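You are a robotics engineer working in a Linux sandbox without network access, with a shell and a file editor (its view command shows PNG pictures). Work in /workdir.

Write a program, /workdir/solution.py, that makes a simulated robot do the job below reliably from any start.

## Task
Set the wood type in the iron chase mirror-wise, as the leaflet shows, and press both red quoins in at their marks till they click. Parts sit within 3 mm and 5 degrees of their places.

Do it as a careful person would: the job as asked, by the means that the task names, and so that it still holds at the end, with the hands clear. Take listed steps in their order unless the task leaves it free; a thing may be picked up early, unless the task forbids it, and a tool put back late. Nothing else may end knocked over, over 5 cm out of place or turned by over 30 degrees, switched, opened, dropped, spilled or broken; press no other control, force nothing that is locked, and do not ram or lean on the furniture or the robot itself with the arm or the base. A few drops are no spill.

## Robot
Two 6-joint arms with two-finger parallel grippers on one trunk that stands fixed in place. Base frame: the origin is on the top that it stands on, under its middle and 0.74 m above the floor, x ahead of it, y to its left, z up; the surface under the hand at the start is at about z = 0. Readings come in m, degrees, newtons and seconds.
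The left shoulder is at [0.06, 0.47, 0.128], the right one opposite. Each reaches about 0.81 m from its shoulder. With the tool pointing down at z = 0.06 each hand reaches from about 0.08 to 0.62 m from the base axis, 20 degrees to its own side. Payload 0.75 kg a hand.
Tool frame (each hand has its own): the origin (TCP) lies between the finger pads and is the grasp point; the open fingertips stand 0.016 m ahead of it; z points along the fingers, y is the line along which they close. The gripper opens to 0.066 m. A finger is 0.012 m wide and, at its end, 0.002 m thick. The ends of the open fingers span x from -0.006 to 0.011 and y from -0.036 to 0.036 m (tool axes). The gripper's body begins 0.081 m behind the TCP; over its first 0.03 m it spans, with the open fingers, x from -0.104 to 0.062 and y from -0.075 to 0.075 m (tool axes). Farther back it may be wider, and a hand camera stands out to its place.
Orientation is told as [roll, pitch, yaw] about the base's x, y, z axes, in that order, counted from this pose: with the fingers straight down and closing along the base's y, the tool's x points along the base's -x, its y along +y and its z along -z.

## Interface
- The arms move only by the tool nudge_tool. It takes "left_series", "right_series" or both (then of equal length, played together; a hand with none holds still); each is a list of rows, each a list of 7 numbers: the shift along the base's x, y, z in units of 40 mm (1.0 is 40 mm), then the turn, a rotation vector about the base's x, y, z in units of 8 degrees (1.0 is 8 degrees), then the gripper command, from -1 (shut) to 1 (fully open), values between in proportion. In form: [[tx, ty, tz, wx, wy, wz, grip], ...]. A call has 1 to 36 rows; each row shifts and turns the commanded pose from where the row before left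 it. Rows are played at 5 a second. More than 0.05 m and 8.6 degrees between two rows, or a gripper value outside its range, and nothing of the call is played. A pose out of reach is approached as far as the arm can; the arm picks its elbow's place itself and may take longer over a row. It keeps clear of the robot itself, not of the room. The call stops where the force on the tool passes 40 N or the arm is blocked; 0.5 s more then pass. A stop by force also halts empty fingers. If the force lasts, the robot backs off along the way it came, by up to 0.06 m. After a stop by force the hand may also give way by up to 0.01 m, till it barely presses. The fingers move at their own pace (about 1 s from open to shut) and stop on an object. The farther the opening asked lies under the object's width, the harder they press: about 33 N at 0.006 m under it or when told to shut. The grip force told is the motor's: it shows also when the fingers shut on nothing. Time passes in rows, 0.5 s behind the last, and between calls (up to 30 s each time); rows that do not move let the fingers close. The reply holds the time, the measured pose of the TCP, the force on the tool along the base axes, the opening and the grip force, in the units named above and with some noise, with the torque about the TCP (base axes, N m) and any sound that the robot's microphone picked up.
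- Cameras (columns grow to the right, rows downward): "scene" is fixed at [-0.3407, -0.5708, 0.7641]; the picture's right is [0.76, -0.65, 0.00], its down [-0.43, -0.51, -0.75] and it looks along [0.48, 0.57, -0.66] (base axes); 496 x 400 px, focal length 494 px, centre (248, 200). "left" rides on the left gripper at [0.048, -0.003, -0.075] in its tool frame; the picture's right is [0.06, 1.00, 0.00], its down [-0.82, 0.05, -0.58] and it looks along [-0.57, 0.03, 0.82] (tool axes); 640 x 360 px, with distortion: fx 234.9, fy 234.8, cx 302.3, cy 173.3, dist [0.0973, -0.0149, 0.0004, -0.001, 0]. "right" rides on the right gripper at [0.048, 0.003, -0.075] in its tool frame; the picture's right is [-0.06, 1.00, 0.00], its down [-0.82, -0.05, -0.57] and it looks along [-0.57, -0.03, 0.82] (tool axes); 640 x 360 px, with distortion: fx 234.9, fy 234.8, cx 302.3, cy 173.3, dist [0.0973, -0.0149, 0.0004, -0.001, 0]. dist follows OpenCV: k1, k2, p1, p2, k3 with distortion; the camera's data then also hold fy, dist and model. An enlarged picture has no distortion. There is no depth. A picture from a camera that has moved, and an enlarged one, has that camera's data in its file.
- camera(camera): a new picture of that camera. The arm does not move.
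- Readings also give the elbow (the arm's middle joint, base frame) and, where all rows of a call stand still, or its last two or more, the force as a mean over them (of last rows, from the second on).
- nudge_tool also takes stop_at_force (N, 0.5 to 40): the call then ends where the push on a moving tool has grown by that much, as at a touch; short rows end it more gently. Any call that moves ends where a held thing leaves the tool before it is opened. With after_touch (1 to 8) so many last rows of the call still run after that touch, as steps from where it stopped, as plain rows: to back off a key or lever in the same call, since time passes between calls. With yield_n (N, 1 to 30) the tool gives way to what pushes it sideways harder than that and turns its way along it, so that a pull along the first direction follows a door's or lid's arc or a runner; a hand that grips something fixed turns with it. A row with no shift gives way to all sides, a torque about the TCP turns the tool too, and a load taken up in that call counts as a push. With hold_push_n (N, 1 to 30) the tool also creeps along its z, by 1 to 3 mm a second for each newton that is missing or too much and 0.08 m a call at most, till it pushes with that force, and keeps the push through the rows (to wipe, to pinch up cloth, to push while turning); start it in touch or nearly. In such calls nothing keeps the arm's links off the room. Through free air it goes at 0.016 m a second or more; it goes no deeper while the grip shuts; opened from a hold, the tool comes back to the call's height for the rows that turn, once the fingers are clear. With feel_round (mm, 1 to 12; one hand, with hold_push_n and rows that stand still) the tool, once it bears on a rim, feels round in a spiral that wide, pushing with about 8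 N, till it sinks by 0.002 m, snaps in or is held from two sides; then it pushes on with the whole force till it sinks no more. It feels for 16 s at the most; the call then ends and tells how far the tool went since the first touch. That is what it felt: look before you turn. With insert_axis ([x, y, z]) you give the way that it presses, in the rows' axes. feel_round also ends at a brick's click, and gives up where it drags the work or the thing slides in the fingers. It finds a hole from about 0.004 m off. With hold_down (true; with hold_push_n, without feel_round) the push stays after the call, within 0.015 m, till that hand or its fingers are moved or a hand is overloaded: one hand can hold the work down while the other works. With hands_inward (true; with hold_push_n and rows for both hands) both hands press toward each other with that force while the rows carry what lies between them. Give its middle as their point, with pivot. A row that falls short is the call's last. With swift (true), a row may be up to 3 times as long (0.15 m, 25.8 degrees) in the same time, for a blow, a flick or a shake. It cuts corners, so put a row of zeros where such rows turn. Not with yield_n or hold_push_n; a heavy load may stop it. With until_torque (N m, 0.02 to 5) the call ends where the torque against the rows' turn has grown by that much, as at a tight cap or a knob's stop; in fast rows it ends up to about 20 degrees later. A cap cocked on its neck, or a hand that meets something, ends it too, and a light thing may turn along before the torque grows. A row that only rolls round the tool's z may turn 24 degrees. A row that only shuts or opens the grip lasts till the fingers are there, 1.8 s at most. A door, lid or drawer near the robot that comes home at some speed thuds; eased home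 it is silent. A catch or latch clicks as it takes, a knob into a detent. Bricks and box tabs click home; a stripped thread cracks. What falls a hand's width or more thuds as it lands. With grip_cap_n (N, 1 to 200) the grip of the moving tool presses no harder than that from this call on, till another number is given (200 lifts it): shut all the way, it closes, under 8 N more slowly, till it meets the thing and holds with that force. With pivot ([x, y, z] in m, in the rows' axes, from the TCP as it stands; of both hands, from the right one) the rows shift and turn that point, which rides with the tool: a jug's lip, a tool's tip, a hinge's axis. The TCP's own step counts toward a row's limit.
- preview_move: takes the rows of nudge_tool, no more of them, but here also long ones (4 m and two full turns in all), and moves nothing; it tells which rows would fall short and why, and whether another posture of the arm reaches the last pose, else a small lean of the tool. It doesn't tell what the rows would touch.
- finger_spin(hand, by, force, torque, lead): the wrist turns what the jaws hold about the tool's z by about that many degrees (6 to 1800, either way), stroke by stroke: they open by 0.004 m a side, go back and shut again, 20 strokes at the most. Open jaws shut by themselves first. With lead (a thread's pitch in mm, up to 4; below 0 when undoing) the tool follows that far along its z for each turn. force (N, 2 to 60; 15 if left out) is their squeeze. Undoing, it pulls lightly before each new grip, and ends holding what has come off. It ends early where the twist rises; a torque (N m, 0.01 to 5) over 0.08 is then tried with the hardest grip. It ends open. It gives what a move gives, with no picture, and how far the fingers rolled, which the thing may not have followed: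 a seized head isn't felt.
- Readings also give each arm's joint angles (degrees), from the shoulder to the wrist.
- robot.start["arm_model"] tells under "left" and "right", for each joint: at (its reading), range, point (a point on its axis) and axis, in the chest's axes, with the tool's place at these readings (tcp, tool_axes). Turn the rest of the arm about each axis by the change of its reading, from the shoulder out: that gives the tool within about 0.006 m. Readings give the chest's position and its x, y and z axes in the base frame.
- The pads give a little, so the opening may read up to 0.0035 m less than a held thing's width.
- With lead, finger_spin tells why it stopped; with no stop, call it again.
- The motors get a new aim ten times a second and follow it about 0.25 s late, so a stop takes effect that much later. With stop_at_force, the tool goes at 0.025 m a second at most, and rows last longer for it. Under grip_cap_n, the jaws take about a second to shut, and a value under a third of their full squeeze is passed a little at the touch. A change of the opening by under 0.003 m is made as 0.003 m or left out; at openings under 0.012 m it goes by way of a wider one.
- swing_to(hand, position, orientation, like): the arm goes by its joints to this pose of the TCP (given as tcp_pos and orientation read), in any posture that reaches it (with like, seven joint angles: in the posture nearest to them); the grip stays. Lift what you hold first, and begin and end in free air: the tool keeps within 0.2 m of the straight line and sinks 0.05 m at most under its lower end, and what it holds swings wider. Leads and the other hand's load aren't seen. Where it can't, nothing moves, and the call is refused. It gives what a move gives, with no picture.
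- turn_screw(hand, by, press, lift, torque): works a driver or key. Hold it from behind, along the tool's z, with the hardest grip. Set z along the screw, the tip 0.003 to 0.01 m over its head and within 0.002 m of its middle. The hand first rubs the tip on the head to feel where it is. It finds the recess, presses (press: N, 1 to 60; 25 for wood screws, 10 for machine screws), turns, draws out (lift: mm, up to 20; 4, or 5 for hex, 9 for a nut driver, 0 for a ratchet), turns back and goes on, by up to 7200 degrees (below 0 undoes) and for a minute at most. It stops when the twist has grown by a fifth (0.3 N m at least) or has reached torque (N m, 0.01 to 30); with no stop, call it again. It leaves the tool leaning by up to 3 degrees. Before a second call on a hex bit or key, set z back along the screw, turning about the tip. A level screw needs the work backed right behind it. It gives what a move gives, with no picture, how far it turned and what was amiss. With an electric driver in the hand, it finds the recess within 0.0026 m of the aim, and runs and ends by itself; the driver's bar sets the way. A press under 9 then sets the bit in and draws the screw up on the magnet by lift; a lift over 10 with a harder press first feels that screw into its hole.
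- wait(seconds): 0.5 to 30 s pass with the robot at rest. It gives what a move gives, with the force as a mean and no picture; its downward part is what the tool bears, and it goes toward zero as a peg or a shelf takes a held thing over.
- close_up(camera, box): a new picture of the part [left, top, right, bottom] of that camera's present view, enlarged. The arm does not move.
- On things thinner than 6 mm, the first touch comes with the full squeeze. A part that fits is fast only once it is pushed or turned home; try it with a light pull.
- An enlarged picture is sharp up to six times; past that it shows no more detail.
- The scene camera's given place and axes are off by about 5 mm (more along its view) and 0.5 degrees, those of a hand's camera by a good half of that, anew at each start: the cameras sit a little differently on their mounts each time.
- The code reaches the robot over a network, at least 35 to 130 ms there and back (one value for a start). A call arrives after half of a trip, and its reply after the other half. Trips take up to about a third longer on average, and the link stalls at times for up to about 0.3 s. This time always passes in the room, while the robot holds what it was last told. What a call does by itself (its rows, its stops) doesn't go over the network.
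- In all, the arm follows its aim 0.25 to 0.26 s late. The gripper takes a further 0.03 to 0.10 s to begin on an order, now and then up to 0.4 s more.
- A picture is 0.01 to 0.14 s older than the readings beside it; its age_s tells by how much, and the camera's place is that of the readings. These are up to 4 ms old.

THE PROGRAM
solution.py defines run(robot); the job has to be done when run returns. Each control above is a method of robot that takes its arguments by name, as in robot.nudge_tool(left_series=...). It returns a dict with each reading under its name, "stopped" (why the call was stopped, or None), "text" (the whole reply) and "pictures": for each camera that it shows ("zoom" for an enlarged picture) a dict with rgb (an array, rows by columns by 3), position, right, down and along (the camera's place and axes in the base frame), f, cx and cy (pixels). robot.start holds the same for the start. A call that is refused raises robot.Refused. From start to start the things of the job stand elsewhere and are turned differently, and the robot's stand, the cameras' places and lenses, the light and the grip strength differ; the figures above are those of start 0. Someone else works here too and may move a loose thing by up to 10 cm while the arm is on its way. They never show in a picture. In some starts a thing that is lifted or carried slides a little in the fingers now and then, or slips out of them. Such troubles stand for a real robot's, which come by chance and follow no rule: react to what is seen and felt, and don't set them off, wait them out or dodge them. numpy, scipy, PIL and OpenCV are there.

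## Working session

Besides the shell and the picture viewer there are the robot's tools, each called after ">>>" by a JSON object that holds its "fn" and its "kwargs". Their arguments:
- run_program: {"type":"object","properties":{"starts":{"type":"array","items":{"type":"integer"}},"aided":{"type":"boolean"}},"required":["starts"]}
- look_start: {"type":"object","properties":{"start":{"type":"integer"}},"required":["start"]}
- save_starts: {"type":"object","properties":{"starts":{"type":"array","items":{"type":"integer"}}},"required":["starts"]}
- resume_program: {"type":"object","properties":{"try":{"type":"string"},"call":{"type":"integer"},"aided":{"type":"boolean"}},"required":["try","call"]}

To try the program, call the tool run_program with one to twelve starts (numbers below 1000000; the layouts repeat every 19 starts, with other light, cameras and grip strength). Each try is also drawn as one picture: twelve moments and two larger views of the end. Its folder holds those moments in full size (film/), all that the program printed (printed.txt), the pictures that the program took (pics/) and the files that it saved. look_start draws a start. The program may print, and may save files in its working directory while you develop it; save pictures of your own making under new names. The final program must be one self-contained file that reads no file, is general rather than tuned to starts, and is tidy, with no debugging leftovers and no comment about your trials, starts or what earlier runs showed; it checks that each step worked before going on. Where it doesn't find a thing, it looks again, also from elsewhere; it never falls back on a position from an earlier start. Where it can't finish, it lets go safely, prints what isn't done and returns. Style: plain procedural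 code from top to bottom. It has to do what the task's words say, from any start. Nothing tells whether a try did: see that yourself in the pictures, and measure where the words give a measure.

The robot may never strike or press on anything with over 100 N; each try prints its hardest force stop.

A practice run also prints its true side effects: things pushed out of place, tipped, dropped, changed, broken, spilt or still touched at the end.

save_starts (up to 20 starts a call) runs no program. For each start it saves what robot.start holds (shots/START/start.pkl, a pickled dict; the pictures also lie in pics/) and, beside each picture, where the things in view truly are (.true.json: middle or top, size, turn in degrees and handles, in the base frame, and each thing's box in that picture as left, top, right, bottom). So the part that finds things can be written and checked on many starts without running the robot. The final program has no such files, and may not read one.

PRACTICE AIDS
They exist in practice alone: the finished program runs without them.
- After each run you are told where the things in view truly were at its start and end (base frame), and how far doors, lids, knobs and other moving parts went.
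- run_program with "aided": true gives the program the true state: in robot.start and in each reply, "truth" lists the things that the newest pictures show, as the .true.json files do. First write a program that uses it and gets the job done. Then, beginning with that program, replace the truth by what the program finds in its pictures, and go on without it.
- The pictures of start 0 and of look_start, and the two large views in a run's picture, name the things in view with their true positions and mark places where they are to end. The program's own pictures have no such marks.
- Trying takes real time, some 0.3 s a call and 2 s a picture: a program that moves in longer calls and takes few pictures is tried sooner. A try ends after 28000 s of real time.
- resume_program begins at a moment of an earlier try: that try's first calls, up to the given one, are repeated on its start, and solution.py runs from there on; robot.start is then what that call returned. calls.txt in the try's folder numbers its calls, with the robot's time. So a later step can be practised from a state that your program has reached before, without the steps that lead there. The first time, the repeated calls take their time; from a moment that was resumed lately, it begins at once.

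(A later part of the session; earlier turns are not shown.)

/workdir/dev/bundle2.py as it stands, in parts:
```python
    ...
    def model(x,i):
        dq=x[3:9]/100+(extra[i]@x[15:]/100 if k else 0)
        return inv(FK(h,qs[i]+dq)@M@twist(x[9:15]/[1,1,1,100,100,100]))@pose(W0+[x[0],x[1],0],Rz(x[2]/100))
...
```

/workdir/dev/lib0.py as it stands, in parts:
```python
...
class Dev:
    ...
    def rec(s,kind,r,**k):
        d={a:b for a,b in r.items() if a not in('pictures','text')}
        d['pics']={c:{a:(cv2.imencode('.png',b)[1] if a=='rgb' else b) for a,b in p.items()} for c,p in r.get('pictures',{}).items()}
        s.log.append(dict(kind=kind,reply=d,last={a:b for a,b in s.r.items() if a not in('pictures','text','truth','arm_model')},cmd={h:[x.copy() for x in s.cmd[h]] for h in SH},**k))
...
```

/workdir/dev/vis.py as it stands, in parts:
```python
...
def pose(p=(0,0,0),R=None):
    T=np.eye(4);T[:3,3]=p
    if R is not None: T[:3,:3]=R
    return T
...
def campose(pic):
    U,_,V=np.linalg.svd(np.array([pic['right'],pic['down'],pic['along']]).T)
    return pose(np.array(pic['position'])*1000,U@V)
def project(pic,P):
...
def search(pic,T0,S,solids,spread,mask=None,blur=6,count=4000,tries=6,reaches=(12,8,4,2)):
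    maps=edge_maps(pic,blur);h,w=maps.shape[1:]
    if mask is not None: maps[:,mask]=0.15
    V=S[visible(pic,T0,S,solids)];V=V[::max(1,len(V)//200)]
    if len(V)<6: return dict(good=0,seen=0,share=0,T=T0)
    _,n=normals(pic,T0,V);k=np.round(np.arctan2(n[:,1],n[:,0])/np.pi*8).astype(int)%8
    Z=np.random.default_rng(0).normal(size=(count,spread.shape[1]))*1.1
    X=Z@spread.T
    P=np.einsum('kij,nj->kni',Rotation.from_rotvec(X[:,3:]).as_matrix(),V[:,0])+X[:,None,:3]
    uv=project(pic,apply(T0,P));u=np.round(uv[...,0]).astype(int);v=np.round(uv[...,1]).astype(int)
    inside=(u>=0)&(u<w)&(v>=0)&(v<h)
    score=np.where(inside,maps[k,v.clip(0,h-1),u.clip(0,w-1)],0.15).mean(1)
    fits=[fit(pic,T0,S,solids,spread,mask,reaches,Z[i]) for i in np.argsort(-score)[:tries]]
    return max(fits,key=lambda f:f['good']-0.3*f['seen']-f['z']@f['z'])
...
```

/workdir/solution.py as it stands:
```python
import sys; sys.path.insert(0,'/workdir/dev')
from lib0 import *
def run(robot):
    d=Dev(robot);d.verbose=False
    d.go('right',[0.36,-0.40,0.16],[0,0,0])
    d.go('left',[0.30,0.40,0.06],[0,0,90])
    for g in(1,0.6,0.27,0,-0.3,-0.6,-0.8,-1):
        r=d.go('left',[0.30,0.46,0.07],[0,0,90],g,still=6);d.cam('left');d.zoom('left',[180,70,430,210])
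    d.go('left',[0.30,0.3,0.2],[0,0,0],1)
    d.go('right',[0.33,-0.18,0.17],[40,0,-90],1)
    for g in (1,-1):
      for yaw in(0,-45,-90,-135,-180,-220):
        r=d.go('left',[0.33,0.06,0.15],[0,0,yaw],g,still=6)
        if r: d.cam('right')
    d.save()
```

View /workdir/view/a.png

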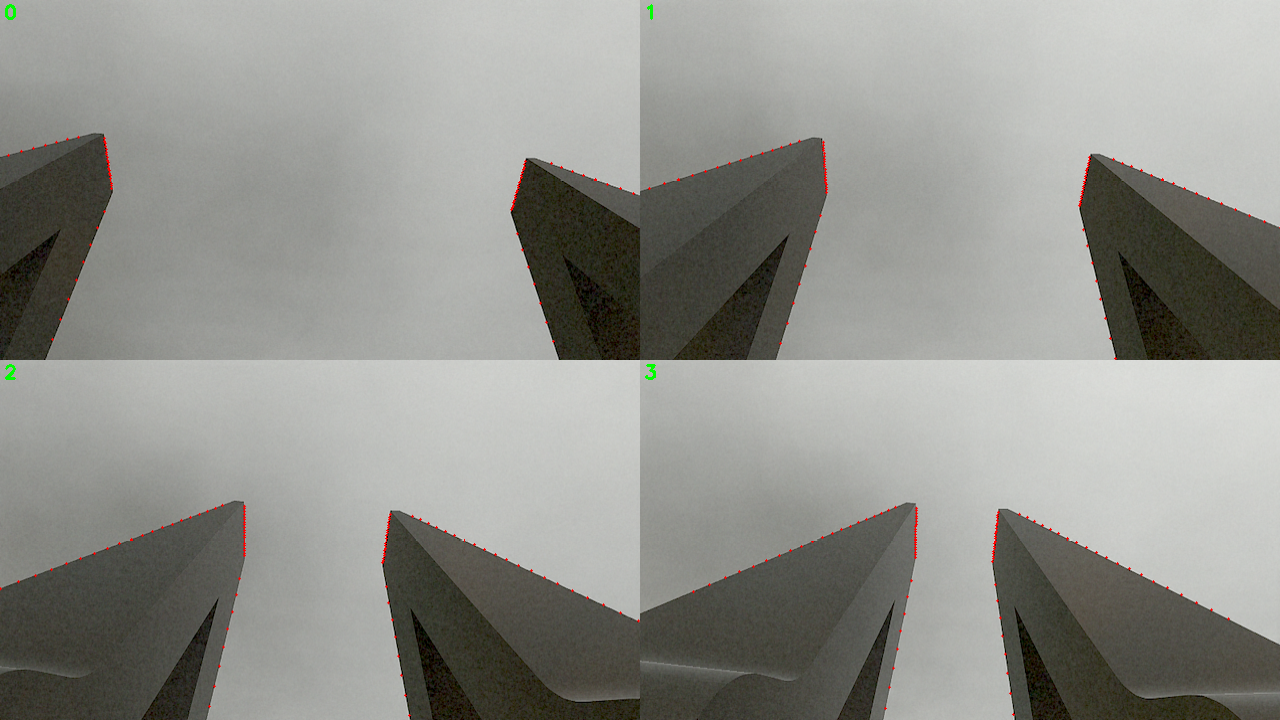

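```bash
mkdir -p /workdir/src; cd /workdir/src; cat > a_head.py <<'EOF'
"""Sets the wood type in the chase and locks it with the two quoins.

Lengths are in mm, angles in radians, poses are 4 x 4 matrices in the base frame.
The hand's frame lies between the fingertips: x toward its camera, y along the jaws, z up the fingers.
A part's frame lies in the middle of its foot: y along the side that is gripped, z up.
The chase's frame lies in the middle of its floor: x toward the far wall, y to the left.
"""
from types import SimpleNamespace as Record

import cv2
import numpy as np
from scipy.spatial.transform import Rotation

DEG = np.pi / 180
X, Y, Z = np.eye(3)


class Trouble(Exception):
    """A step did not work."""


# ---------------------------------------------------------------- poses

def shift(x=0.0, y=0.0, z=0.0):
    T = np.eye(4)
    T[:3, 3] = x, y, z
    return T


def turn(vector):
    T = np.eye(4)
    T[:3, :3] = cv2.Rodrigues(np.asarray(vector, float))[0]
    return T


def twist(step):
    return shift(*step[:3]) @ turn(step[3:])


def untwist(T):
    return np.r_[T[:3, 3], Rotation.from_matrix(T[:3, :3]).as_rotvec()]


def inv(T):
    return np.linalg.inv(T)


def apply(T, points):
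    return np.asarray(points) @ T[:3, :3].T + T[:3, 3]


def heading(T):
    """The turn of a pose about the vertical."""
    return np.arctan2(-T[0, 1], T[1, 1])


def apart(A, B):
    """The distance and the angle between two poses."""
    step = untwist(inv(A) @ B)
    return np.linalg.norm(step[:3]), np.linalg.norm(step[3:])


def sigmas(x, y, z, roll, pitch, yaw):
    """How far a pose may be off, given in mm and degrees, as columns of twists."""
    return np.diag([x, y, z, roll * DEG, pitch * DEG, yaw * DEG])


def carried(T, spread):
    """The twists of one frame as those of another, in which it has the pose T."""
    spin = T[:3, :3] @ spread[3:]
    return np.r_[T[:3, :3] @ spread[:3] + np.cross(T[:3, 3], spin.T).T, spin]


EOF
cat > b_arm.py <<'EOF'
# ---------------------------------------------------------------- the arms

LINKS = ((0, 0, 0), (0, 0, 0), (59.55, 0, 300), (0, 0, 300), (0, 0, 0), (0, 0, 0))
AXES = (Z, Y, Y, Z, Y, Z)
PALM = 199.8                                            # from the wrist to the TCP
TIPS = shift(3.67, 0, 16.35) @ turn(np.pi * X)          # the hand's frame in the tool's
LOWEST = np.array([-172, -100, 20, -172, 8, -172]) * DEG
HIGHEST = np.array([172, 67, 174, 172, 123, 172]) * DEG
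STIFFNESS = np.array([43, 265, 227, 78, 37, 10.4]) * 1000       # N mm a radian
OPEN = 66.0

# What keeps a joint off its aim, as first guesses that every move improves: an error in the
# tracked aim (6), friction (6), sag of shoulder and elbow, shoulder friction that grows with load.
LAG = np.r_[np.zeros(6), 0.16, 0.5, 0.38, 0.12, 0.18, 0.17, 0.183, 0.115, 0.088]
LAG_DOUBT = np.r_[8, 8, 8, 1.5, 1.5, 1.5, 0.05, 0.2, 0.1, 0.04, 0.05, 0.05, 0.02, 0.03, 0.02] ** 2
LAG_DRIFT = np.r_[0.15, 0.15, 0.2, 0.02, 0.02, 0.02, np.zeros(9)] ** 2
AIM_NOISE = np.r_[0.55, 0.55, 0.55, 0.14, 0.14, 0.14] ** 2


def joint_frames(arm, q):
    frames = [shift(*arm.shoulder)]
    for link, axis, angle in zip(LINKS, AXES, q):
        frames.append(frames[-1] @ shift(*link) @ turn(axis * angle))
    return frames[1:]


def tool_at(arm, q):
    return joint_frames(arm, q)[-1] @ shift(z=PALM)


def jacobian(arm, q):
    frames = joint_frames(arm, q)
    axes = np.array([T[:3, :3] @ axis for T, axis in zip(frames, AXES)])
    levers = apply(frames[-1], PALM * Z) - np.array([T[:3, 3] for T in frames])
    return np.r_[np.cross(axes, levers).T, axes.T]


def joints_for(arm, tool):
    """The joint angles that put the tool there, or as near as the arm reaches."""
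    wrist = apply(tool, -PALM * Z) - arm.shoulder
    upper, fore = np.linalg.norm(LINKS[2]), np.linalg.norm(LINKS[3])
    kink = np.arctan2(LINKS[2][0], LINKS[2][2])
    bend = np.arccos(np.clip((wrist @ wrist - upper ** 2 - fore ** 2) / (2 * upper * fore), -1, 1))
    waist = np.arctan2(wrist[1], wrist[0])
    lean = (np.arctan2(np.hypot(*wrist[:2]), wrist[2]) - kink
            - np.arctan2(fore * np.sin(bend), upper + fore * np.cos(bend)))
    R = (turn(Z * waist) @ turn(Y * (lean + bend + kink))).T @ tool
    return np.array([waist, lean, bend + kink, np.arctan2(R[1, 2], R[0, 2]),
                     np.arccos(np.clip(R[2, 2], -1, 1)), np.arctan2(R[2, 1], -R[2, 0])])


def hand_at(arm, q):
    """Where the hand truly is when the joints read q."""
    return tool_at(arm, q + arm.offset) @ TIPS


def joints_to(arm, hand):
    """What the joints read when the hand truly is there."""
    return joints_for(arm, hand @ inv(TIPS)) - arm.offset


def read_tool(arm, reply):
    T = shift(*np.array(reply[arm.name + '_tcp_pos']) * 1000)
    T[:3, :3] = Rotation.from_euler('xyz', reply[arm.name + '_orientation'], degrees=True).as_matrix()
    return T @ turn(np.pi * Y)


def take_readings(arm, reply):
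    arm.q = joints_for(arm, read_tool(arm, reply))
    arm.hand = hand_at(arm, arm.q)
    arm.width = reply[arm.name + '_width'] * 1000


def new_arm(robot, name, side):
    arm = Record(robot=robot, name=name, side=side, shoulder=np.array([60, 470 * side, 128.0]),
                 offset=np.zeros(6), lag=LAG.copy(), doubt=np.diag(LAG_DOUBT), opening=OPEN)
    take_readings(arm, robot.start)
    arm.aim = read_tool(arm, robot.start)
    arm.told_mount = inv(arm.aim @ TIPS) @ told_camera(robot.start['pictures'][name])
    arm.mount = arm.told_mount
    return arm


def lag_terms(arm, q, way):
    """Degrees by which each joint rests off its aim, for each unit of the entries of LAG."""
    frames = joint_frames(arm, q)
    outward = frames[0][:3, 0]
    elbow, wrist = ((frames[k][:3, 3] - arm.shoulder) @ outward / 1000 for k in (2, 3))
    tilt = 0.67 * frames[5][:3, 2] @ outward
    load = 7.36 * elbow + 11.8 * wrist + tilt
    terms = np.zeros((6, len(LAG)))
    terms[:, :6] = np.linalg.inv(jacobian(arm, q)) @ sigmas(1, 1, 1, 1, 1, 1) / DEG
    terms[:, 6:12] = -np.diag(way)
    terms[1, 12], terms[2, 13], terms[1, 14] = load, 11.8 * (wrist - elbow) + tilt, -way[1] * abs(load)
    return terms


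def learn_lag(arm, way):
    """After a move through free air: a Kalman step on the joints that were sliding."""
    sliding = np.abs(way) > 0.9
    terms = lag_terms(arm, arm.q, way)[sliding]
    miss = (arm.q - joints_for(arm, arm.aim))[sliding] / DEG - terms @ arm.lag
    arm.doubt += np.diag(LAG_DRIFT)
    scatter = (terms @ arm.doubt @ terms.T + terms[:, :6] * AIM_NOISE @ terms[:, :6].T
               + 0.05 ** 2 * np.eye(len(miss)))
    gain = arm.doubt @ terms.T @ np.linalg.inv(scatter)
    arm.lag += gain @ miss
    arm.doubt -= gain @ terms @ arm.doubt
    return miss @ np.linalg.solve(scatter, miss)


def play(arm, aims):
    """Sends the tool's aim through these poses; returns what was heard on the way."""
    rows = []
    for aim in aims:
        step = np.r_[(aim[:3, 3] - arm.aim[:3, 3]) / 40, untwist(aim @ inv(arm.aim))[3:] / (8 * DEG)]
        count = max(1, int(np.ceil(max(np.linalg.norm(step[:3]), np.linalg.norm(step[3:])))))
        rows += [[float(v) for v in (*step / count, 2 * arm.opening / OPEN - 1)]] * count
        arm.aim = aim
    heard = ''
    for first in range(0, len(rows), 36):
        reply = arm.robot.nudge_tool(**{arm.name + '_series': rows[first:first + 36]})
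        take_readings(arm, reply)
        heard += reply['text']
        if reply['stopped']:
            arm.aim = read_tool(arm, reply)
            arm.doubt += np.diag(np.r_[LAG_DOUBT[:6], np.zeros(9)])
            raise Trouble('the arm was stopped: %s' % reply['stopped'])
    return heard


def path(arm, start, goal, speed):
    """Joint readings, one a row, on a way that runs evenly in radius, bearing and height."""
    first, last = joints_to(arm, start), joints_to(arm, goal)
    ends = np.array([T[:3, 3] - arm.shoulder for T in (start, goal)])
    polar = np.c_[np.hypot(ends[:, 0], ends[:, 1]), np.arctan2(ends[:, 1], ends[:, 0]), ends[:, 2]]
    length = max(np.linalg.norm(ends[1] - ends[0]), 220 * apart(start, goal)[1], 220 * abs(last[5] - first[5]))
    steps = []
    for t in np.linspace(0, 1, int(length / (0.2 * speed)) + 2)[1:]:
        radius, bearing, height = polar[0] + t * (polar[1] - polar[0])
        hand = hand_at(arm, first + t * (last - first))
        hand[:3, 3] = arm.shoulder + (radius * np.cos(bearing), radius * np.sin(bearing), height)
        steps.append(joints_to(arm, hand))
    return steps


def move(arm, goal, speed=150, force=None):
    """Moves the hand there, leading each joint by its friction and sag.

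    With a force (N, base axes), the hand is expected to touch something and presses on it so hard.
    """
    steps = path(arm, arm.hand, goal, speed)
    steps = np.array([arm.q] + steps)
    ways = np.tanh(np.diff(steps, axis=0) * min(len(steps) - 1, 4) / (0.08 * DEG))
    way = ways[-1]
    rows = [(steps[0], ways[0])] + list(zip(steps[1:], ways)) + [(steps[-1], way)] * 2
    aims = [q - lag_terms(arm, q, w) @ arm.lag * DEG for q, w in rows]
    eased = steps[-1] - lag_terms(arm, steps[-1], way * (1, 0, 0, 1, 1, 1)) @ arm.lag * DEG
    play(arm, [tool_at(arm, q) for q in aims + [eased]])
    arm.aim = tool_at(arm, aims[-1])
    arm.surprise = learn_lag(arm, way)
    arm.aim = tool_at(arm, eased)
    arm.aim = shift(*arm.aim[:3, 3] + arm.lag[:3]) @ turn(arm.lag[3:6] * DEG) @ shift(*-arm.aim[:3, 3]) @ arm.aim
    arm.lag[:6] = 0


def set_jaws(arm, opening):
    arm.opening = min(opening, OPEN)
    play(arm, [arm.aim])


EOF
cat > c_see.py <<'EOF'
# ---------------------------------------------------------------- pictures

# One finger of the shut hand: a pointed prism, and the bow behind it.
FINGER = ([(4.97, 0, 0), (4.97, 1.94, 0), (-4.97, 0, 0), (-4.97, 1.94, 0),
           (16.8, 6, 60), (16.8, 28.9, 60), (-31.9, 7.6, 75), (-31.9, 35.7, 75)],
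          [(16, 5.5, 54), (16, 24, 54), (26, 7, 61), (26, 24, 61), (27, 8, 74), (27, 24, 74),
           (18, 8, 84), (18, 30, 84), (-30, 8, 80), (-30, 30, 80)])
FINGER_EDGES = np.array([[(4.97, 1.84, 0), (13.1, 20.46, 41.35)], [(-4.97, -0.1, 0), (-28.77, 6.6, 66.35)],
                         [(4.97, -0.1, 0), (-4.97, -0.1, 0)]])


def told_camera(picture):
    T = shift(*np.array(picture['position']) * 1000)
    T[:3, :3] = Rotation.from_matrix(np.array([picture[k] for k in ('right', 'down', 'along')]).T).as_matrix()
    return T


def project(view, points):
    """Pixels of points that are given in the camera's frame."""
    depth = np.maximum(points[..., 2], 1.0)
    x, y = points[..., 0] / depth, points[..., 1] / depth
    k1, k2, p1, p2 = view.dist[:4]
    r = np.minimum(x * x + y * y, 4.0)
    swell = 1 + k1 * r + k2 * r * r
    x, y = x * swell + 2 * p1 * x * y + p2 * (r + 2 * x * x), y * swell + p1 * (r + 2 * y * y) + 2 * p2 * x * y
    return np.stack([x, y], -1) * view.focal + view.centre


def finger_mask(view, arm):
    mask = np.zeros(view.rgb.shape[:2], np.uint8)
    margin = int(1.6 * view.focal[0] / 100) + 1
    for side in (1, -1):
        for hull in FINGER:
            corners = (np.array(hull) + Y * arm.width / 2) * (1, side, 1)
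            lines = corners[:, None] + np.linspace(0, 1, 12)[:, None, None, None] * (corners - corners[:, None])
            pixels = project(view, apply(inv(arm.mount), lines.reshape(-1, 3)))
            cv2.fillConvexPoly(mask, cv2.convexHull(pixels.clip(-5000, 5000).astype(np.int32)), 1)
    return cv2.dilate(mask, cv2.getStructuringElement(cv2.MORPH_ELLIPSE, (2 * margin + 1,) * 2)) > 0


def look(arm, around=None):
    """A picture from the hand's camera, enlarged round these points if any are given."""
    if around is None:
        picture = arm.robot.camera(camera=arm.name)['pictures'][arm.name]
    else:
        pixels = project(arm.lens, apply(inv(arm.hand @ arm.mount), around))
        size = np.array(arm.lens.rgb.shape[1::-1])
        half = size / 2 * np.clip((np.ptp(pixels, axis=0) / size).max(), 1 / 6, 1)
        middle = np.clip((pixels.min(0) + pixels.max(0)) / 2, half, size - half)
        box = [float(v) for v in (*middle - half, *middle + half)]
        picture = arm.robot.close_up(camera=arm.name, box=box)['pictures']['zoom']
    view = Record(rgb=picture['rgb'], dist=picture.get('dist', (0, 0, 0, 0)),
                  focal=np.array([picture['f'], picture.get('fy', picture['f'])]),
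                  centre=np.array([picture['cx'], picture['cy']]) - 0.5, arm=arm)
    view.q = joints_for(arm, told_camera(picture) @ inv(arm.told_mount) @ inv(TIPS))
    view.hand = hand_at(arm, view.q)
    view.camera = view.hand @ arm.mount
    view.smooth = cv2.GaussianBlur(view.rgb.astype(np.float32), (0, 0), 0.7)
    view.covered = finger_mask(view, arm)
    if around is None:
        arm.lens = view
    return view


# ---------------------------------------------------------------- edge models
# A model has solids (convex, as planes) that hide things, and marks: points on its edges,
# each with the edge's direction and the normals of the two faces that meet there.

def rect(x0, x1, y0, y1):
    return [(x0, y0), (x1, y0), (x1, y1), (x0, y1)]


def moved(T, solid):
    normals = solid[:, :3] @ T[:3, :3].T
    return np.c_[normals, solid[:, 3] + normals @ T[:3, 3]]


def prism(outline, low, high, T=np.eye(4)):
    """A solid from an anticlockwise outline, with its upper, lower and upright edges."""
    outline = np.array(outline, float)
    side = np.roll(outline, -1, 0) - outline
    normals = np.c_[side[:, 1], -side[:, 0], 0 * side[:, 0]] / np.linalg.norm(side, axis=1)[:, None]
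    foot, top = (np.c_[outline, np.full(len(outline), z)] for z in (low, high))
    up = np.tile(Z, (len(outline), 1))
    solid = np.r_[np.c_[normals, (normals * foot).sum(1)], [(0, 0, 1, high), (0, 0, -1, -low)]]
    edges = np.array([np.stack([top, np.roll(top, -1, 0), normals, up], 1),
                      np.stack([foot, np.roll(foot, -1, 0), normals, -up], 1),
                      np.stack([foot, top, normals, np.roll(normals, 1, 0)], 1)]) @ T[:3, :3].T
    edges[:, :, :2] += T[:3, 3]
    return moved(T, solid), edges


def marks_on(edges, step):
    marks = []
    for start, end, one, other in edges:
        length = np.linalg.norm(end - start)
        count = max(1, round(length / step))
        marks += [(start + (k + 0.5) / count * (end - start), (end - start) / length, one, other)
                  for k in range(count)]
    return np.array(marks)


def hidden(points, eye, solids):
    result = np.zeros(len(points), bool)
    for solid in solids:
        here = points @ solid[:, :3].T - solid[:, 3] + 0.1
        there = solid[:, :3] @ eye - solid[:, 3] + 0.1
        crossing = here / np.where(here == there, 1, here - there)
        enters = np.where((here > 0) & (there <= 0), crossing, 0).max(1)
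        leaves = np.where((here <= 0) & (there > 0), crossing, 1).min(1)
        result |= (enters < leaves) & ~((here > 0) & (there > 0)).any(1)
    return result


def in_sight(view, points):
    """Which points (base frame) fall into the picture, clear of the fingers."""
    local = apply(inv(view.camera), points)
    pixels = project(view, local)
    inside = ((local[..., 2] > 20) & (np.hypot(local[..., 0], local[..., 1]) < 1.6 * local[..., 2])
              & (pixels > 3).all(-1) & (pixels < np.array(view.rgb.shape[1::-1]) - 4).all(-1))
    u, v = pixels[inside].astype(int).T
    inside[inside] = ~view.covered[v, u]
    return inside


def visible_marks(view, model, T, others=()):
    eye = apply(inv(T), view.camera[:3, 3])
    marks = model.marks[in_sight(view, apply(T, model.marks[:, 0]))]
    toward = (eye - marks[:, 0]) / np.linalg.norm(eye - marks[:, 0], axis=1)[:, None]
    marks = marks[np.maximum((toward * marks[:, 2]).sum(1), (toward * marks[:, 3]).sum(1)) > 0.05]
    marks = marks[~hidden(marks[:, 0], eye, model.solids)]
    return marks[~hidden(apply(T, marks[:, 0]), view.camera[:3, 3], others)]


def across(view, T, marks):
    """The marks' pixels and the directions across their edges in the picture."""
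    local = inv(view.camera) @ T
    pixels = project(view, apply(local, marks[:, 0]))
    along = project(view, apply(local, marks[:, 0] + 0.1 * marks[:, 1])) - pixels
    return pixels, along[:, ::-1] * (1, -1) / (np.linalg.norm(along, axis=1)[:, None] + 1e-9)


def nearby_edges(view, pixels, normals, reach):
    """The four strongest edges across each pixel: how far off they lie, and how sure they are."""
    steps = np.arange(-reach - 1.5, reach + 1.6, 0.5)
    profile = 0
    for aside in (-2, -1, 0, 1, 2):
        at = ((pixels + aside * normals[:, ::-1] * (-1, 1))[:, None] + steps[:, None] * normals[:, None])
        profile += cv2.remap(view.smooth, at.astype(np.float32), None, cv2.INTER_LINEAR,
                             borderMode=cv2.BORDER_REPLICATE) / 5
    slope = np.linalg.norm(profile[:, 2:] - profile[:, :-2], axis=2) / 3 ** 0.5
    before, here, after = slope[:, :-2], slope[:, 1:-1], slope[:, 2:]
    place = steps[2:-2] + 0.25 * (after - before) / np.maximum(2 * here - after - before, 1e-6)
    power = np.where((here > before) & (here >= after), here / (1 + 0.02 * profile[:, 2:-2].mean(2)), 0)
    best = np.argsort(-power, 1)[:, :4]
    return np.take_along_axis(place, best, 1), np.clip((np.take_along_axis(power, best, 1) - 1) / 3, 0, 1)


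def fit(view, model, guess, spread, reaches=(8, 4, 2), others=(), start=None):
    """Lays the model's edges on the picture's, from a guess that may be off by the spread.

    Gives the pose, the share of the visible marks that found an edge, and the number of those.
    """
    z = np.zeros(spread.shape[1]) if start is None else start
    for reach in reaches:
        T = guess @ twist(spread @ z)
        marks = visible_marks(view, model, T, others)
        if len(marks) < 6:
            return Record(pose=T, share=0.0, hits=0.0, strain=0.0, marks=marks)
        pixels, normals = across(view, T, marks)
        places, power = nearby_edges(view, pixels, normals, reach)

        def drift(pose):
            return ((project(view, apply(inv(view.camera) @ pose, marks[:, 0])) - pixels) * normals).sum(1)

        J = np.stack([drift(T @ twist(0.01 * column)) * 100 for column in spread.T], 1)
        for sigma in np.geomspace(0.6 * reach, max(0.5, 0.15 * reach), 6):
            gaps = places - drift(guess @ twist(spread @ z))[:, None]
            likely = power * np.exp(-0.5 * (gaps / sigma) ** 2)
            weights = likely / (likely.sum(1, keepdims=True) + 0.2) / (4 * sigma ** 2)
            z = z + np.linalg.solve(J.T @ (J * weights.sum(1)[:, None]) + np.eye(len(z)),
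                                    J.T @ (weights * gaps).sum(1) - z)
    hit = likely.max(1)
    return Record(pose=guess @ twist(spread @ z), share=hit.mean(), hits=hit.sum(), strain=z @ z,
                  marks=marks, hit=hit)


def edge_maps(image, blur):
    """For eight directions: how near each pixel is to an edge that runs across that direction."""
    image = np.log(cv2.GaussianBlur(image.astype(np.float32), (0, 0), 1.0) + 25)
    slopes = np.array([cv2.Sobel(image, -1, 1, 0), cv2.Sobel(image, -1, 0, 1)]) / 8
    gx, gy = np.take_along_axis(slopes, (slopes ** 2).sum(0).argmax(2)[None, ..., None], 3)[..., 0]
    power, angle = np.clip((np.hypot(gx, gy) - 0.02) / 0.06, 0, 1), np.arctan2(gy, gx)
    disc = cv2.getStructuringElement(cv2.MORPH_ELLIPSE, (2 * int(blur / 2) + 1,) * 2)
    return np.array([cv2.GaussianBlur(cv2.dilate(power * np.cos(angle - k * np.pi / 8) ** 16, disc), (0, 0), 0.6 * blur)
                     for k in range(8)])


def direction_index(normals):
    return np.round(np.arctan2(normals[..., 1], normals[..., 0]) / np.pi * 8).astype(int) % 8


def search(view, model, guess, spread, blur=6, others=()):
    """Like fit, for a rough guess: tries thousands of poses and fits the most promising ones."""
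    marks = visible_marks(view, model, guess, others)
    marks = marks[::max(1, len(marks) // 150)]
    if len(marks) < 6:
        return fit(view, model, guess, spread, others=others)
    maps = np.where(view.covered, 0.15, edge_maps(view.rgb, blur))
    maps = np.pad(maps, ((0, 0), (1, 1), (1, 1)), constant_values=0.15)
    draws = np.random.default_rng(0).normal(size=(4000, spread.shape[1])) * 1.1
    steps = draws @ spread.T
    points = np.einsum('kij,nj->kni', Rotation.from_rotvec(steps[:, 3:]).as_matrix(), marks[:, 0]) + steps[:, None, :3]
    pixels = project(view, apply(inv(view.camera) @ guess, points)) + 1.5
    u, v = pixels.clip(0, np.array(maps.shape[:0:-1]) - 1).astype(int).transpose(2, 0, 1)
    scores = maps[direction_index(across(view, guess, marks)[1]), v, u].mean(1)
    fits = [fit(view, model, guess, spread, (2 * blur, 8, 4, 2), others, draws[k]) for k in np.argsort(-scores)[:6]]
    return max(fits, key=lambda found: found.hits - 0.3 * len(found.marks) - found.strain)


def from_above(view, box, height, step):
    """The picture laid flat on the level plane at this height, and where it shows that plane."""
    x, y = np.meshgrid(np.arange(box[0], box[1], step), np.arange(box[2], box[3], step))
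    points = np.stack([x, y, np.full(x.shape, height)], -1)
    pixels = project(view, apply(inv(view.camera), points)).astype(np.float32)
    return cv2.remap(view.smooth, pixels, None, cv2.INTER_LINEAR), in_sight(view, points)


EOF
cat > d_chase.py <<'EOF'
# ---------------------------------------------------------------- the chase

FLOOR = 10.0                    # its floor above the table
DEPTH, BREADTH, WALL = 61.2, 86.45, 10.0        # half its inside, and the height of its walls
LUG_END, LUG_HEIGHT, MARK = -52.5, 6.7, 45.1


def chase_model():
    solids = [prism(outline, -1, WALL)[0] for outline in (
        rect(DEPTH, 77.5, -102.65, 102.65), rect(-77.5, -DEPTH - 1.6, -102.65, 102.65),
        rect(-77.5, 77.5, BREADTH, 102.65), rect(-77.5, 77.5, -102.65, -BREADTH))]
    inner = prism(rect(-DEPTH, DEPTH, -BREADTH, BREADTH), 0, WALL)[1]
    inner[:, :, 2] *= -1
    inner[0, 3, :2, 0] -= 1.6
    outer = prism(rect(-77.5, 77.5, -102.65, 102.65), 0, WALL)[1]
    for edges in (inner, outer):
        edges[1, :, 3] = edges[1, :, 2]
    plate, rim = prism(rect(-82.5, 82.5, -120, 120), -FLOOR, 0)
    solids.append(plate)
    edges = [*inner[:2], *outer[:2], *rim[:2]]
    for y in (-71.3, -18.8, 18.8, 71.3):
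        lug, corners = prism(rect(-DEPTH, LUG_END, y - 3.8, y + 3.8), 0, LUG_HEIGHT)
        solids.append(lug)
        edges.append(corners[1, :3])
    for y in (-45.35, 45.35):
        edges.append(prism([(-74.1, y + 5.33), (-74.1, y - 5.33), (-64.5, y)], WALL - 1, WALL + 0.1)[1][0])
    return Record(solids=solids, marks=marks_on(np.concatenate(edges), 3))


CHASE = chase_model()


def upright(x, y, z, yaw):
    return shift(x, y, z) @ turn(Z * yaw)


def station(arm, bearing, radius, height, roll=0):
    """A hand pose in the arm's own terms: degrees toward the middle, distance, height, degrees of roll."""
    angle = -arm.side * bearing * DEG
    return upright(arm.shoulder[0] + radius * np.cos(angle), arm.shoulder[1] + radius * np.sin(angle),
                   height, angle + np.pi + arm.side * roll * DEG)


def calibrate_camera(arm):
    """Finds how the camera sits on the hand, from the outline of the fingers."""
    best = None
    for reaches in ((24, 12, 6, 3, 2), (12, 6, 3, 2)):
        view = look(arm)
        view.covered[:] = False
        edges = [((start + Y * arm.width / 2) * (1, side, 1), (end + Y * arm.width / 2) * (1, side, 1), Z, X)
                 for side in (1, -1) for start, end in FINGER_EDGES]
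        fingers = Record(solids=[], marks=marks_on(edges, 0.7))
        best = search(view, fingers, view.hand, carried(arm.mount, sigmas(2.5, 2.5, 3, 0.6, 0.6, 0.6)))
        arm.mount = inv(best.pose) @ view.camera
        return best


def spot_chase(view):
    """The likeliest pose of the chase in a wide view: a dark frame on a lighter table."""
    box, step = (100, 520, -260, 260), 3
    image, seen = from_above(view, box, FLOOR + WALL, step)
    dark = np.where(seen, np.clip(1.4 - 2 * image.mean(2) / np.median(image[seen]), -0.5, 0.7), 0).astype(np.float32)
    x, y = np.meshgrid(*[np.arange(-50, 51) * step] * 2)
    best = (-np.inf, None)
    for yaw in np.arange(-40, 41, 4) * DEG:
        out = np.maximum(abs(x * np.cos(yaw) + y * np.sin(yaw)) - DEPTH, abs(y * np.cos(yaw) - x * np.sin(yaw)) - BREADTH)
        frame = (abs(out - 8) < 8) * 1.0 - (abs(out - 44) < 8) * 0.7
        scores = cv2.filter2D(dark, -1, frame, borderType=cv2.BORDER_CONSTANT)
        row, column = np.unravel_index(scores.argmax(), scores.shape)
        if scores.max() > best[0]:
            best = scores.max(), upright(box[0] + column * step, box[2] + row * step, FLOOR, yaw)
    return best[1]


def solve_offsets(job):
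    """The errors of the joint readings and the chase's pose that best explain all sightings of it."""
    def misses(x):
        chase = upright(x[0], x[1], FLOOR, x[2] * DEG)
        result = []
        for arm, q, seen in job.sightings:
            offset = x[3:9] if arm.side > 0 else x[9:]
            hand = tool_at(arm, q + offset * DEG) @ TIPS
            result.append(untwist(inv(hand) @ chase @ inv(seen)) / np.diag(sigmas(0.6, 0.6, 0.6, 0.2, 0.2, 0.2)))
        return np.array(result)

    x = np.r_[job.chase[:2, 3], heading(job.chase) / DEG, job.arms[0].offset / DEG, job.arms[1].offset / DEG]
    prior = np.diag(np.r_[0, 0, 0, np.full(12, 1 / 1.5 ** 2)])
    for trust in (1e4, 1e2, 12, 12):
        miss = misses(x)
        J = np.stack([(misses(x + 0.01 * unit) - miss).ravel() * 100 for unit in np.eye(len(x))], 1)
        weights = np.repeat(1 / (1 + (miss ** 2).sum(1) / trust), 6)
        x -= np.linalg.solve(J.T @ (J * weights[:, None]) + prior, J.T @ (weights * miss.ravel()) + prior @ x)
    job.chase = upright(x[0], x[1], FLOOR, x[2] * DEG)
    for arm, offset in zip(job.arms, (x[3:9], x[9:])):
        arm.offset = offset * DEG
        arm.hand = hand_at(arm, arm.q)
    return miss


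def note_sighting(job, view, found):
    job.sightings.append((view.arm, view.q, inv(view.hand) @ found.pose))
    return solve_offsets(job)


def aimed_at(target, eye, yaw):
    """A hand pose at this place and yaw, leaning so that the fingers point just past the target."""
    hand = upright(*eye, yaw)
    line = np.asarray(eye) - target
    lean = np.cross(Z, line / np.linalg.norm(line))
    return shift(*eye) @ turn(lean * 0.8) @ shift(*-np.asarray(eye)) @ hand


def calibrate_arm(job, arm):
    """Looks at the chase from several sides to learn where it is and how the joint readings err."""
    move(arm, station(arm, 62, 430, 190))
    view = look(arm)
    guess = spot_chase(view)
    found = search(view, CHASE, guess, carried(inv(guess) @ view.hand, sigmas(8, 8, 10, 2.5, 2.5, 2.5)))
    print(arm.name, 'first', np.round(untwist(guess)[[0, 1, 5]], 2), round(found.share, 2), len(found.marks))
    if not job.sightings:
        job.chase = upright(*found.pose[:2, 3], FLOOR, heading(found.pose))
    note_sighting(job, view, found)
    for x, y, z, roll in ((0, 0, 130, 0), (-20, 30, 110, 60), (-30, -20, 100, 120), (0, 150, 130, 0), (-40, 220, 150, -20),
                          (40, 90, 110, -40), (10, -30, 90, -90), (0, 20, 70, -140), (0, 0, 70, -25)):
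        eye = apply(job.chase, (x, arm.side * y, z))
        move(arm, aimed_at(job.chase[:3, 3], eye, np.pi + arm.side * (roll - 65) * DEG))
        view = look(arm)
        found = search(view, CHASE, job.chase, carried(inv(job.chase) @ view.hand, sigmas(3, 3, 3, 0.7, 0.7, 0.7)))
        before = untwist(inv(job.chase) @ found.pose)
        if found.share > 0.4:
            miss = note_sighting(job, view, found)
        print('  ', round(found.share, 2), len(found.marks), np.round(np.r_[before[:3], before[3:] / DEG], 1))
    print(np.round(arm.offset / DEG, 2), np.round(untwist(job.chase)[[0, 1, 5]] / (1, 1, DEG), 2), np.round(miss.std(0), 2))


EOF
cat > ../dev/hooks.py <<'EOF'
import pickle, numpy as np, cv2, time
np.set_printoptions(precision=2,suppress=True,linewidth=200)
def pack(r):
    d=dict(r)
    d['pictures']={c:{a:(cv2.imencode('.png',b)[1] if a=='rgb' else b) for a,b in p.items()} for c,p in r.get('pictures',{}).items()}
    return d
def unpack(r):
    d=dict(r)
    d['pictures']={c:{a:(cv2.imdecode(b,1) if a=='rgb' else b) for a,b in p.items()} for c,p in r.get('pictures',{}).items()}
    return d
class Recorder:
    def __init__(s,robot):
        s.robot=robot;s.start=robot.start;s.Refused=robot.Refused;s.f=open('log.pkl','wb');s.n=0;s.last=robot.start
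        pickle.dump(('start',{},pack(robot.start)),s.f)
    def __getattr__(s,name):
        if name.startswith('__'): raise AttributeError(name)
        def call(**k):
            r=getattr(s.robot,name)(**k);s.n+=1;s.last=r;pickle.dump((name,k,pack(r)),s.f);s.f.flush();return r
        return call
def read(run):
    out=[]
    with open(f'/workdir/runs/{run}/log.pkl','rb') as f:
        while True:
            try: out.append(pickle.load(f))
            except Exception: return out
class End(BaseException): pass
class Replay:
    class Refused(Exception): pass
    def __init__(s,run,strict=False):
        s.L=read(run);s.n=0;s.start=s.last=unpack(s.L[0][2]);s.strict=strict
    def __getattr__(s,name):
        if name.startswith('__'): raise AttributeError(name)
        def call(**k):
            s.n+=1
            if s.n>=len(s.L): raise End('log over')
            if s.L[s.n][0]!=name: raise End(f'diverged at {s.n}: {name} / {s.L[s.n][0]}')
            s.last=unpack(s.L[s.n][2]);return s.last
        return call
def montage(ims,path='/workdir/view/a.png',n=3,size=(640,360),labels=None):
    ims=[cv2.resize(i,size,interpolation=cv2.INTER_AREA) if size else i.copy() for i in ims]
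    for k,i in enumerate(ims): cv2.putText(i,str(labels[k] if labels else k),(4,16),0,0.5,(0,255,0),1,cv2.LINE_AA)
    while len(ims)%n: ims.append(ims[0]*0)
    cv2.imwrite(path,np.vstack([np.hstack(ims[i:i+n]) for i in range(0,len(ims),n)])[:,:,::-1])
def draw(S,view,found,im=None,k=1,mask=True):
    if im is None:
        im=((view.rgb/255.)**0.7*255).astype(np.uint8)
        if mask:
            cs,_=cv2.findContours(view.covered.astype(np.uint8),cv2.RETR_LIST,cv2.CHAIN_APPROX_NONE);cv2.drawContours(im,cs,-1,(0,120,255),1)
        im=cv2.resize(im,None,fx=k,fy=k,interpolation=cv2.INTER_CUBIC)
    if found is None or not len(found.marks): return im
    uv=S.project(view,S.apply(S.inv(view.camera)@found.pose,found.marks[:,0]))
    for i,p in enumerate(uv):
        c=(0,255,255) if not hasattr(found,'hit') else (0,255,0) if found.hit[i]>0.4 else (255,0,0)
        cv2.circle(im,tuple(np.round(((p+.5)*k-.5)*8).astype(int).tolist()),7,c,-1,cv2.LINE_AA,3)
    return im
EOF
cat > ../dev/build.sh <<'EOF'
#!/bin/bash
# build.sh [tail file]: joins the sources; with a tail file the result is a development build
cd /workdir; cat src/[a-y]_*.py > dev/sol.py
if [ -n "$1" ]; then cat dev/sol.py $1 > solution.py; else cp dev/sol.py solution.py; fi
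python3 -m py_compile solution.py
EOF
chmod +x ../dev/build.sh
cat > ../dev/t1.py <<'EOF'
import sys; sys.path.insert(0,'/workdir/dev')
import hooks
def main(robot):
    job = Record(arms=[new_arm(robot,'left',1), new_arm(robot,'right',-1)], sightings=[])
    errs=[]
    for arm in job.arms:
        move(arm, station(arm, 5, 300, 140))
        f=calibrate_camera(arm); print(arm.name, 'mount', round(f.share,2), untwist(inv(arm.told_mount)@arm.mount)/(1,1,1,DEG,DEG,DEG))
    job.views=[]
    for arm in job.arms:
        calibrate_arm(job, arm)
        for b,r in [(b,450) for b in (70,50,30)]+[(b,350) for b in (-10,12,34,56,78)]+[(b,190) for b in (110,75,40,5,-30)]:
            goal=station(arm,b,r,140); move(arm,goal); errs.append(untwist(inv(goal)@arm.hand)/(1,1,1,DEG,DEG,DEG)); job.views.append(look(arm))
        move(arm, station(arm, 5, 300, 140))
        print('lag',arm.lag[6:])
    print('arrival',np.mean(errs,0),np.std(errs,0))
    return job
def run(robot): main(hooks.Recorder(robot))
EOF
cd ..; dev/build.sh dev/t1.py
```

```text
(no output)
```

>>> {"fn": "run_program", "kwargs": {"starts": [0], "aided": true}}

```text
start 0: the program ran to its end; ended at 156 s after 98 calls; force stops 0; side effects: none; picture: runs/012_start0/film.png
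truly, at the start (base frame, m): letter p block middle [0.109, -0.023, 0.012], turned 157.0 degrees; letter o block middle [0.318, 0.181, 0.012], turned 28.0 degrees; letter t block middle [0.366, -0.162, 0.012], turned 69.0 degrees; letter s block middle [0.446, 0.377, 0.012], turned -167.0 degrees; wide spacer middle [0.424, 0.047, 0.008], turned -162.0 degrees; ampersand block middle [0.289, -0.214, 0.012], turned 163.0 degrees; thin reglet middle [0.266, 0.317, 0.008], turned 141.0 degrees; letter p block middle [0.014, 0.31, 0.012], turned 65.0 degrees; letter r block middle [0.504, -0.312, 0.012], turned 177.0 degrees; letter i block middle [0.159, 0.295, 0.012], turned -111.0 degrees; letter n block middle [0.158, -0.152, 0.012], turned -13.0 degrees; letter t block middle [0.097, 0.174, 0.012], turned 144.0 degrees; letter s block middle [0.326, -0.283, 0.012], turned 133.0 degrees; narrow spacer middle [0.147, 0.074, 0.008], turned 179.0 degrees; thick reglet middle [0.056, -0.241, 0.008], turned -98.0 degrees; wedge quoin middle [0.386, 0.152, 0.008], turned -175.0 degrees
truly, at the end (base frame, m): letter p block middle [0.109, -0.023, 0.012], turned 157.0 degrees; letter o block middle [0.318, 0.181, 0.012], turned 28.0 degrees; letter t block middle [0.366, -0.162, 0.012], turned 69.0 degrees; letter s block middle [0.446, 0.377, 0.012], turned -167.0 degrees; wide spacer middle [0.424, 0.047, 0.008], turned -162.0 degrees; ampersand block middle [0.289, -0.214, 0.012], turned 163.0 degrees; thin reglet middle [0.266, 0.317, 0.008], turned 141.0 degrees; letter p block middle [0.014, 0.31, 0.012], turned 65.0 degrees; letter r block middle [0.504, -0.312, 0.012], turned 177.0 degrees; letter i block middle [0.159, 0.295, 0.012], turned -111.0 degrees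; letter n block middle [0.158, -0.152, 0.012], turned -13.0 degrees; letter t block middle [0.097, 0.174, 0.012], turned 144.0 degrees; letter s block middle [0.326, -0.283, 0.012], turned 133.0 degrees; narrow spacer middle [0.147, 0.074, 0.008], turned 179.0 degrees; thick reglet middle [0.056, -0.241, 0.008], turned -98.0 degrees; wedge quoin middle [0.386, 0.152, 0.008], turned -175.0 degrees
left mount 0.97 [-0.73 -3.21  2.57 -0.39  0.06 -0.  ]
right mount 0.97 [ 0.74  0.37 -3.13 -0.48 -0.3  -0.07]
left first [295.   -14.     0.07] 0.81 843
   0.82 530 [-6.1 -0.9  0.6 -0.1  0.2 -0. ]
   0.9 392 [-1.1  0.9  0.   0.   0.2  0.1]
   0.89 463 [-0.   0.1 -0.7 -0.2  0.6 -0.1]
   0.8 729 [ 1.2  1.7 -0.5  0.   0.2  0.2]
   0.76 814 [1.3 2.7 0.7 0.1 0.1 0.2]
   0.81 519 [-0.2  0.5  0.1 -0.1 -0.   0.3]
   0.88 450 [ 0.9 -2.3  0.4 -0.4  0.  -0.1]
   0.82 426 [-0.4  0.  -0.  -0.1  0.2 -0.2]
   0.83 405 [-0.5  0.7  0.   0.1  0.1 -0.1]
[-0.    0.42  0.04 -0.11  2.51  3.12] [275.52  -1.06   0.02] [0.84 1.16 1.03 0.77 0.65 0.48]
lag [0.13 0.51 0.42 0.1  0.13 0.12 0.18 0.1  0.11]
right first [289.  -5.   0.] 0.84 749
   0.91 536 [ 1.9 -0.6  0.2 -0.3 -0.   0. ]
   0.86 382 [ 0.  -2.  -0.1 -0.4  0.1 -0.2]
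   0.83 456 [-0.8 -1.3 -0.6 -0.3  0.7  0.1]
   0.76 735 [ 3.2 -0.7  1.3  0.1 -0.1 -0.6]
   0.71 814 [ 2.  -1.   1.1  0.1 -0.1 -0.4]
   0.78 575 [ 1.   1.1  1.3  0.1 -0.1 -0.3]
   0.81 429 [0.8 1.4 0.8 0.1 0.2 0.2]
   0.8 415 [-0.8  0.6  0.1 -0.3 -0.   0.1]
   0.88 395 [ 0.8 -0.2  0.4 -0.4 -0.1  0. ]
[ 0.15 -0.48  0.7   1.16 -0.88  0.22] [281.2    2.07   0.62] [0.82 1.12 0.84 1.35 0.75 0.68]
lag [0.13 0.47 0.43 0.09 0.19 0.11 0.18 0.1  0.09]
arrival [ 0.04 -0.17  0.34 -0.04  0.03 -0.05] [0.91 0.59 1.05 0.09 0.19 0.12]
```

```bash
cd /workdir; sed -i "/print('  ', round(found.share/d; /'first', np.round/d" src/d_chase.py; dev/build.sh dev/t1.py
```

```text
(no output)
```

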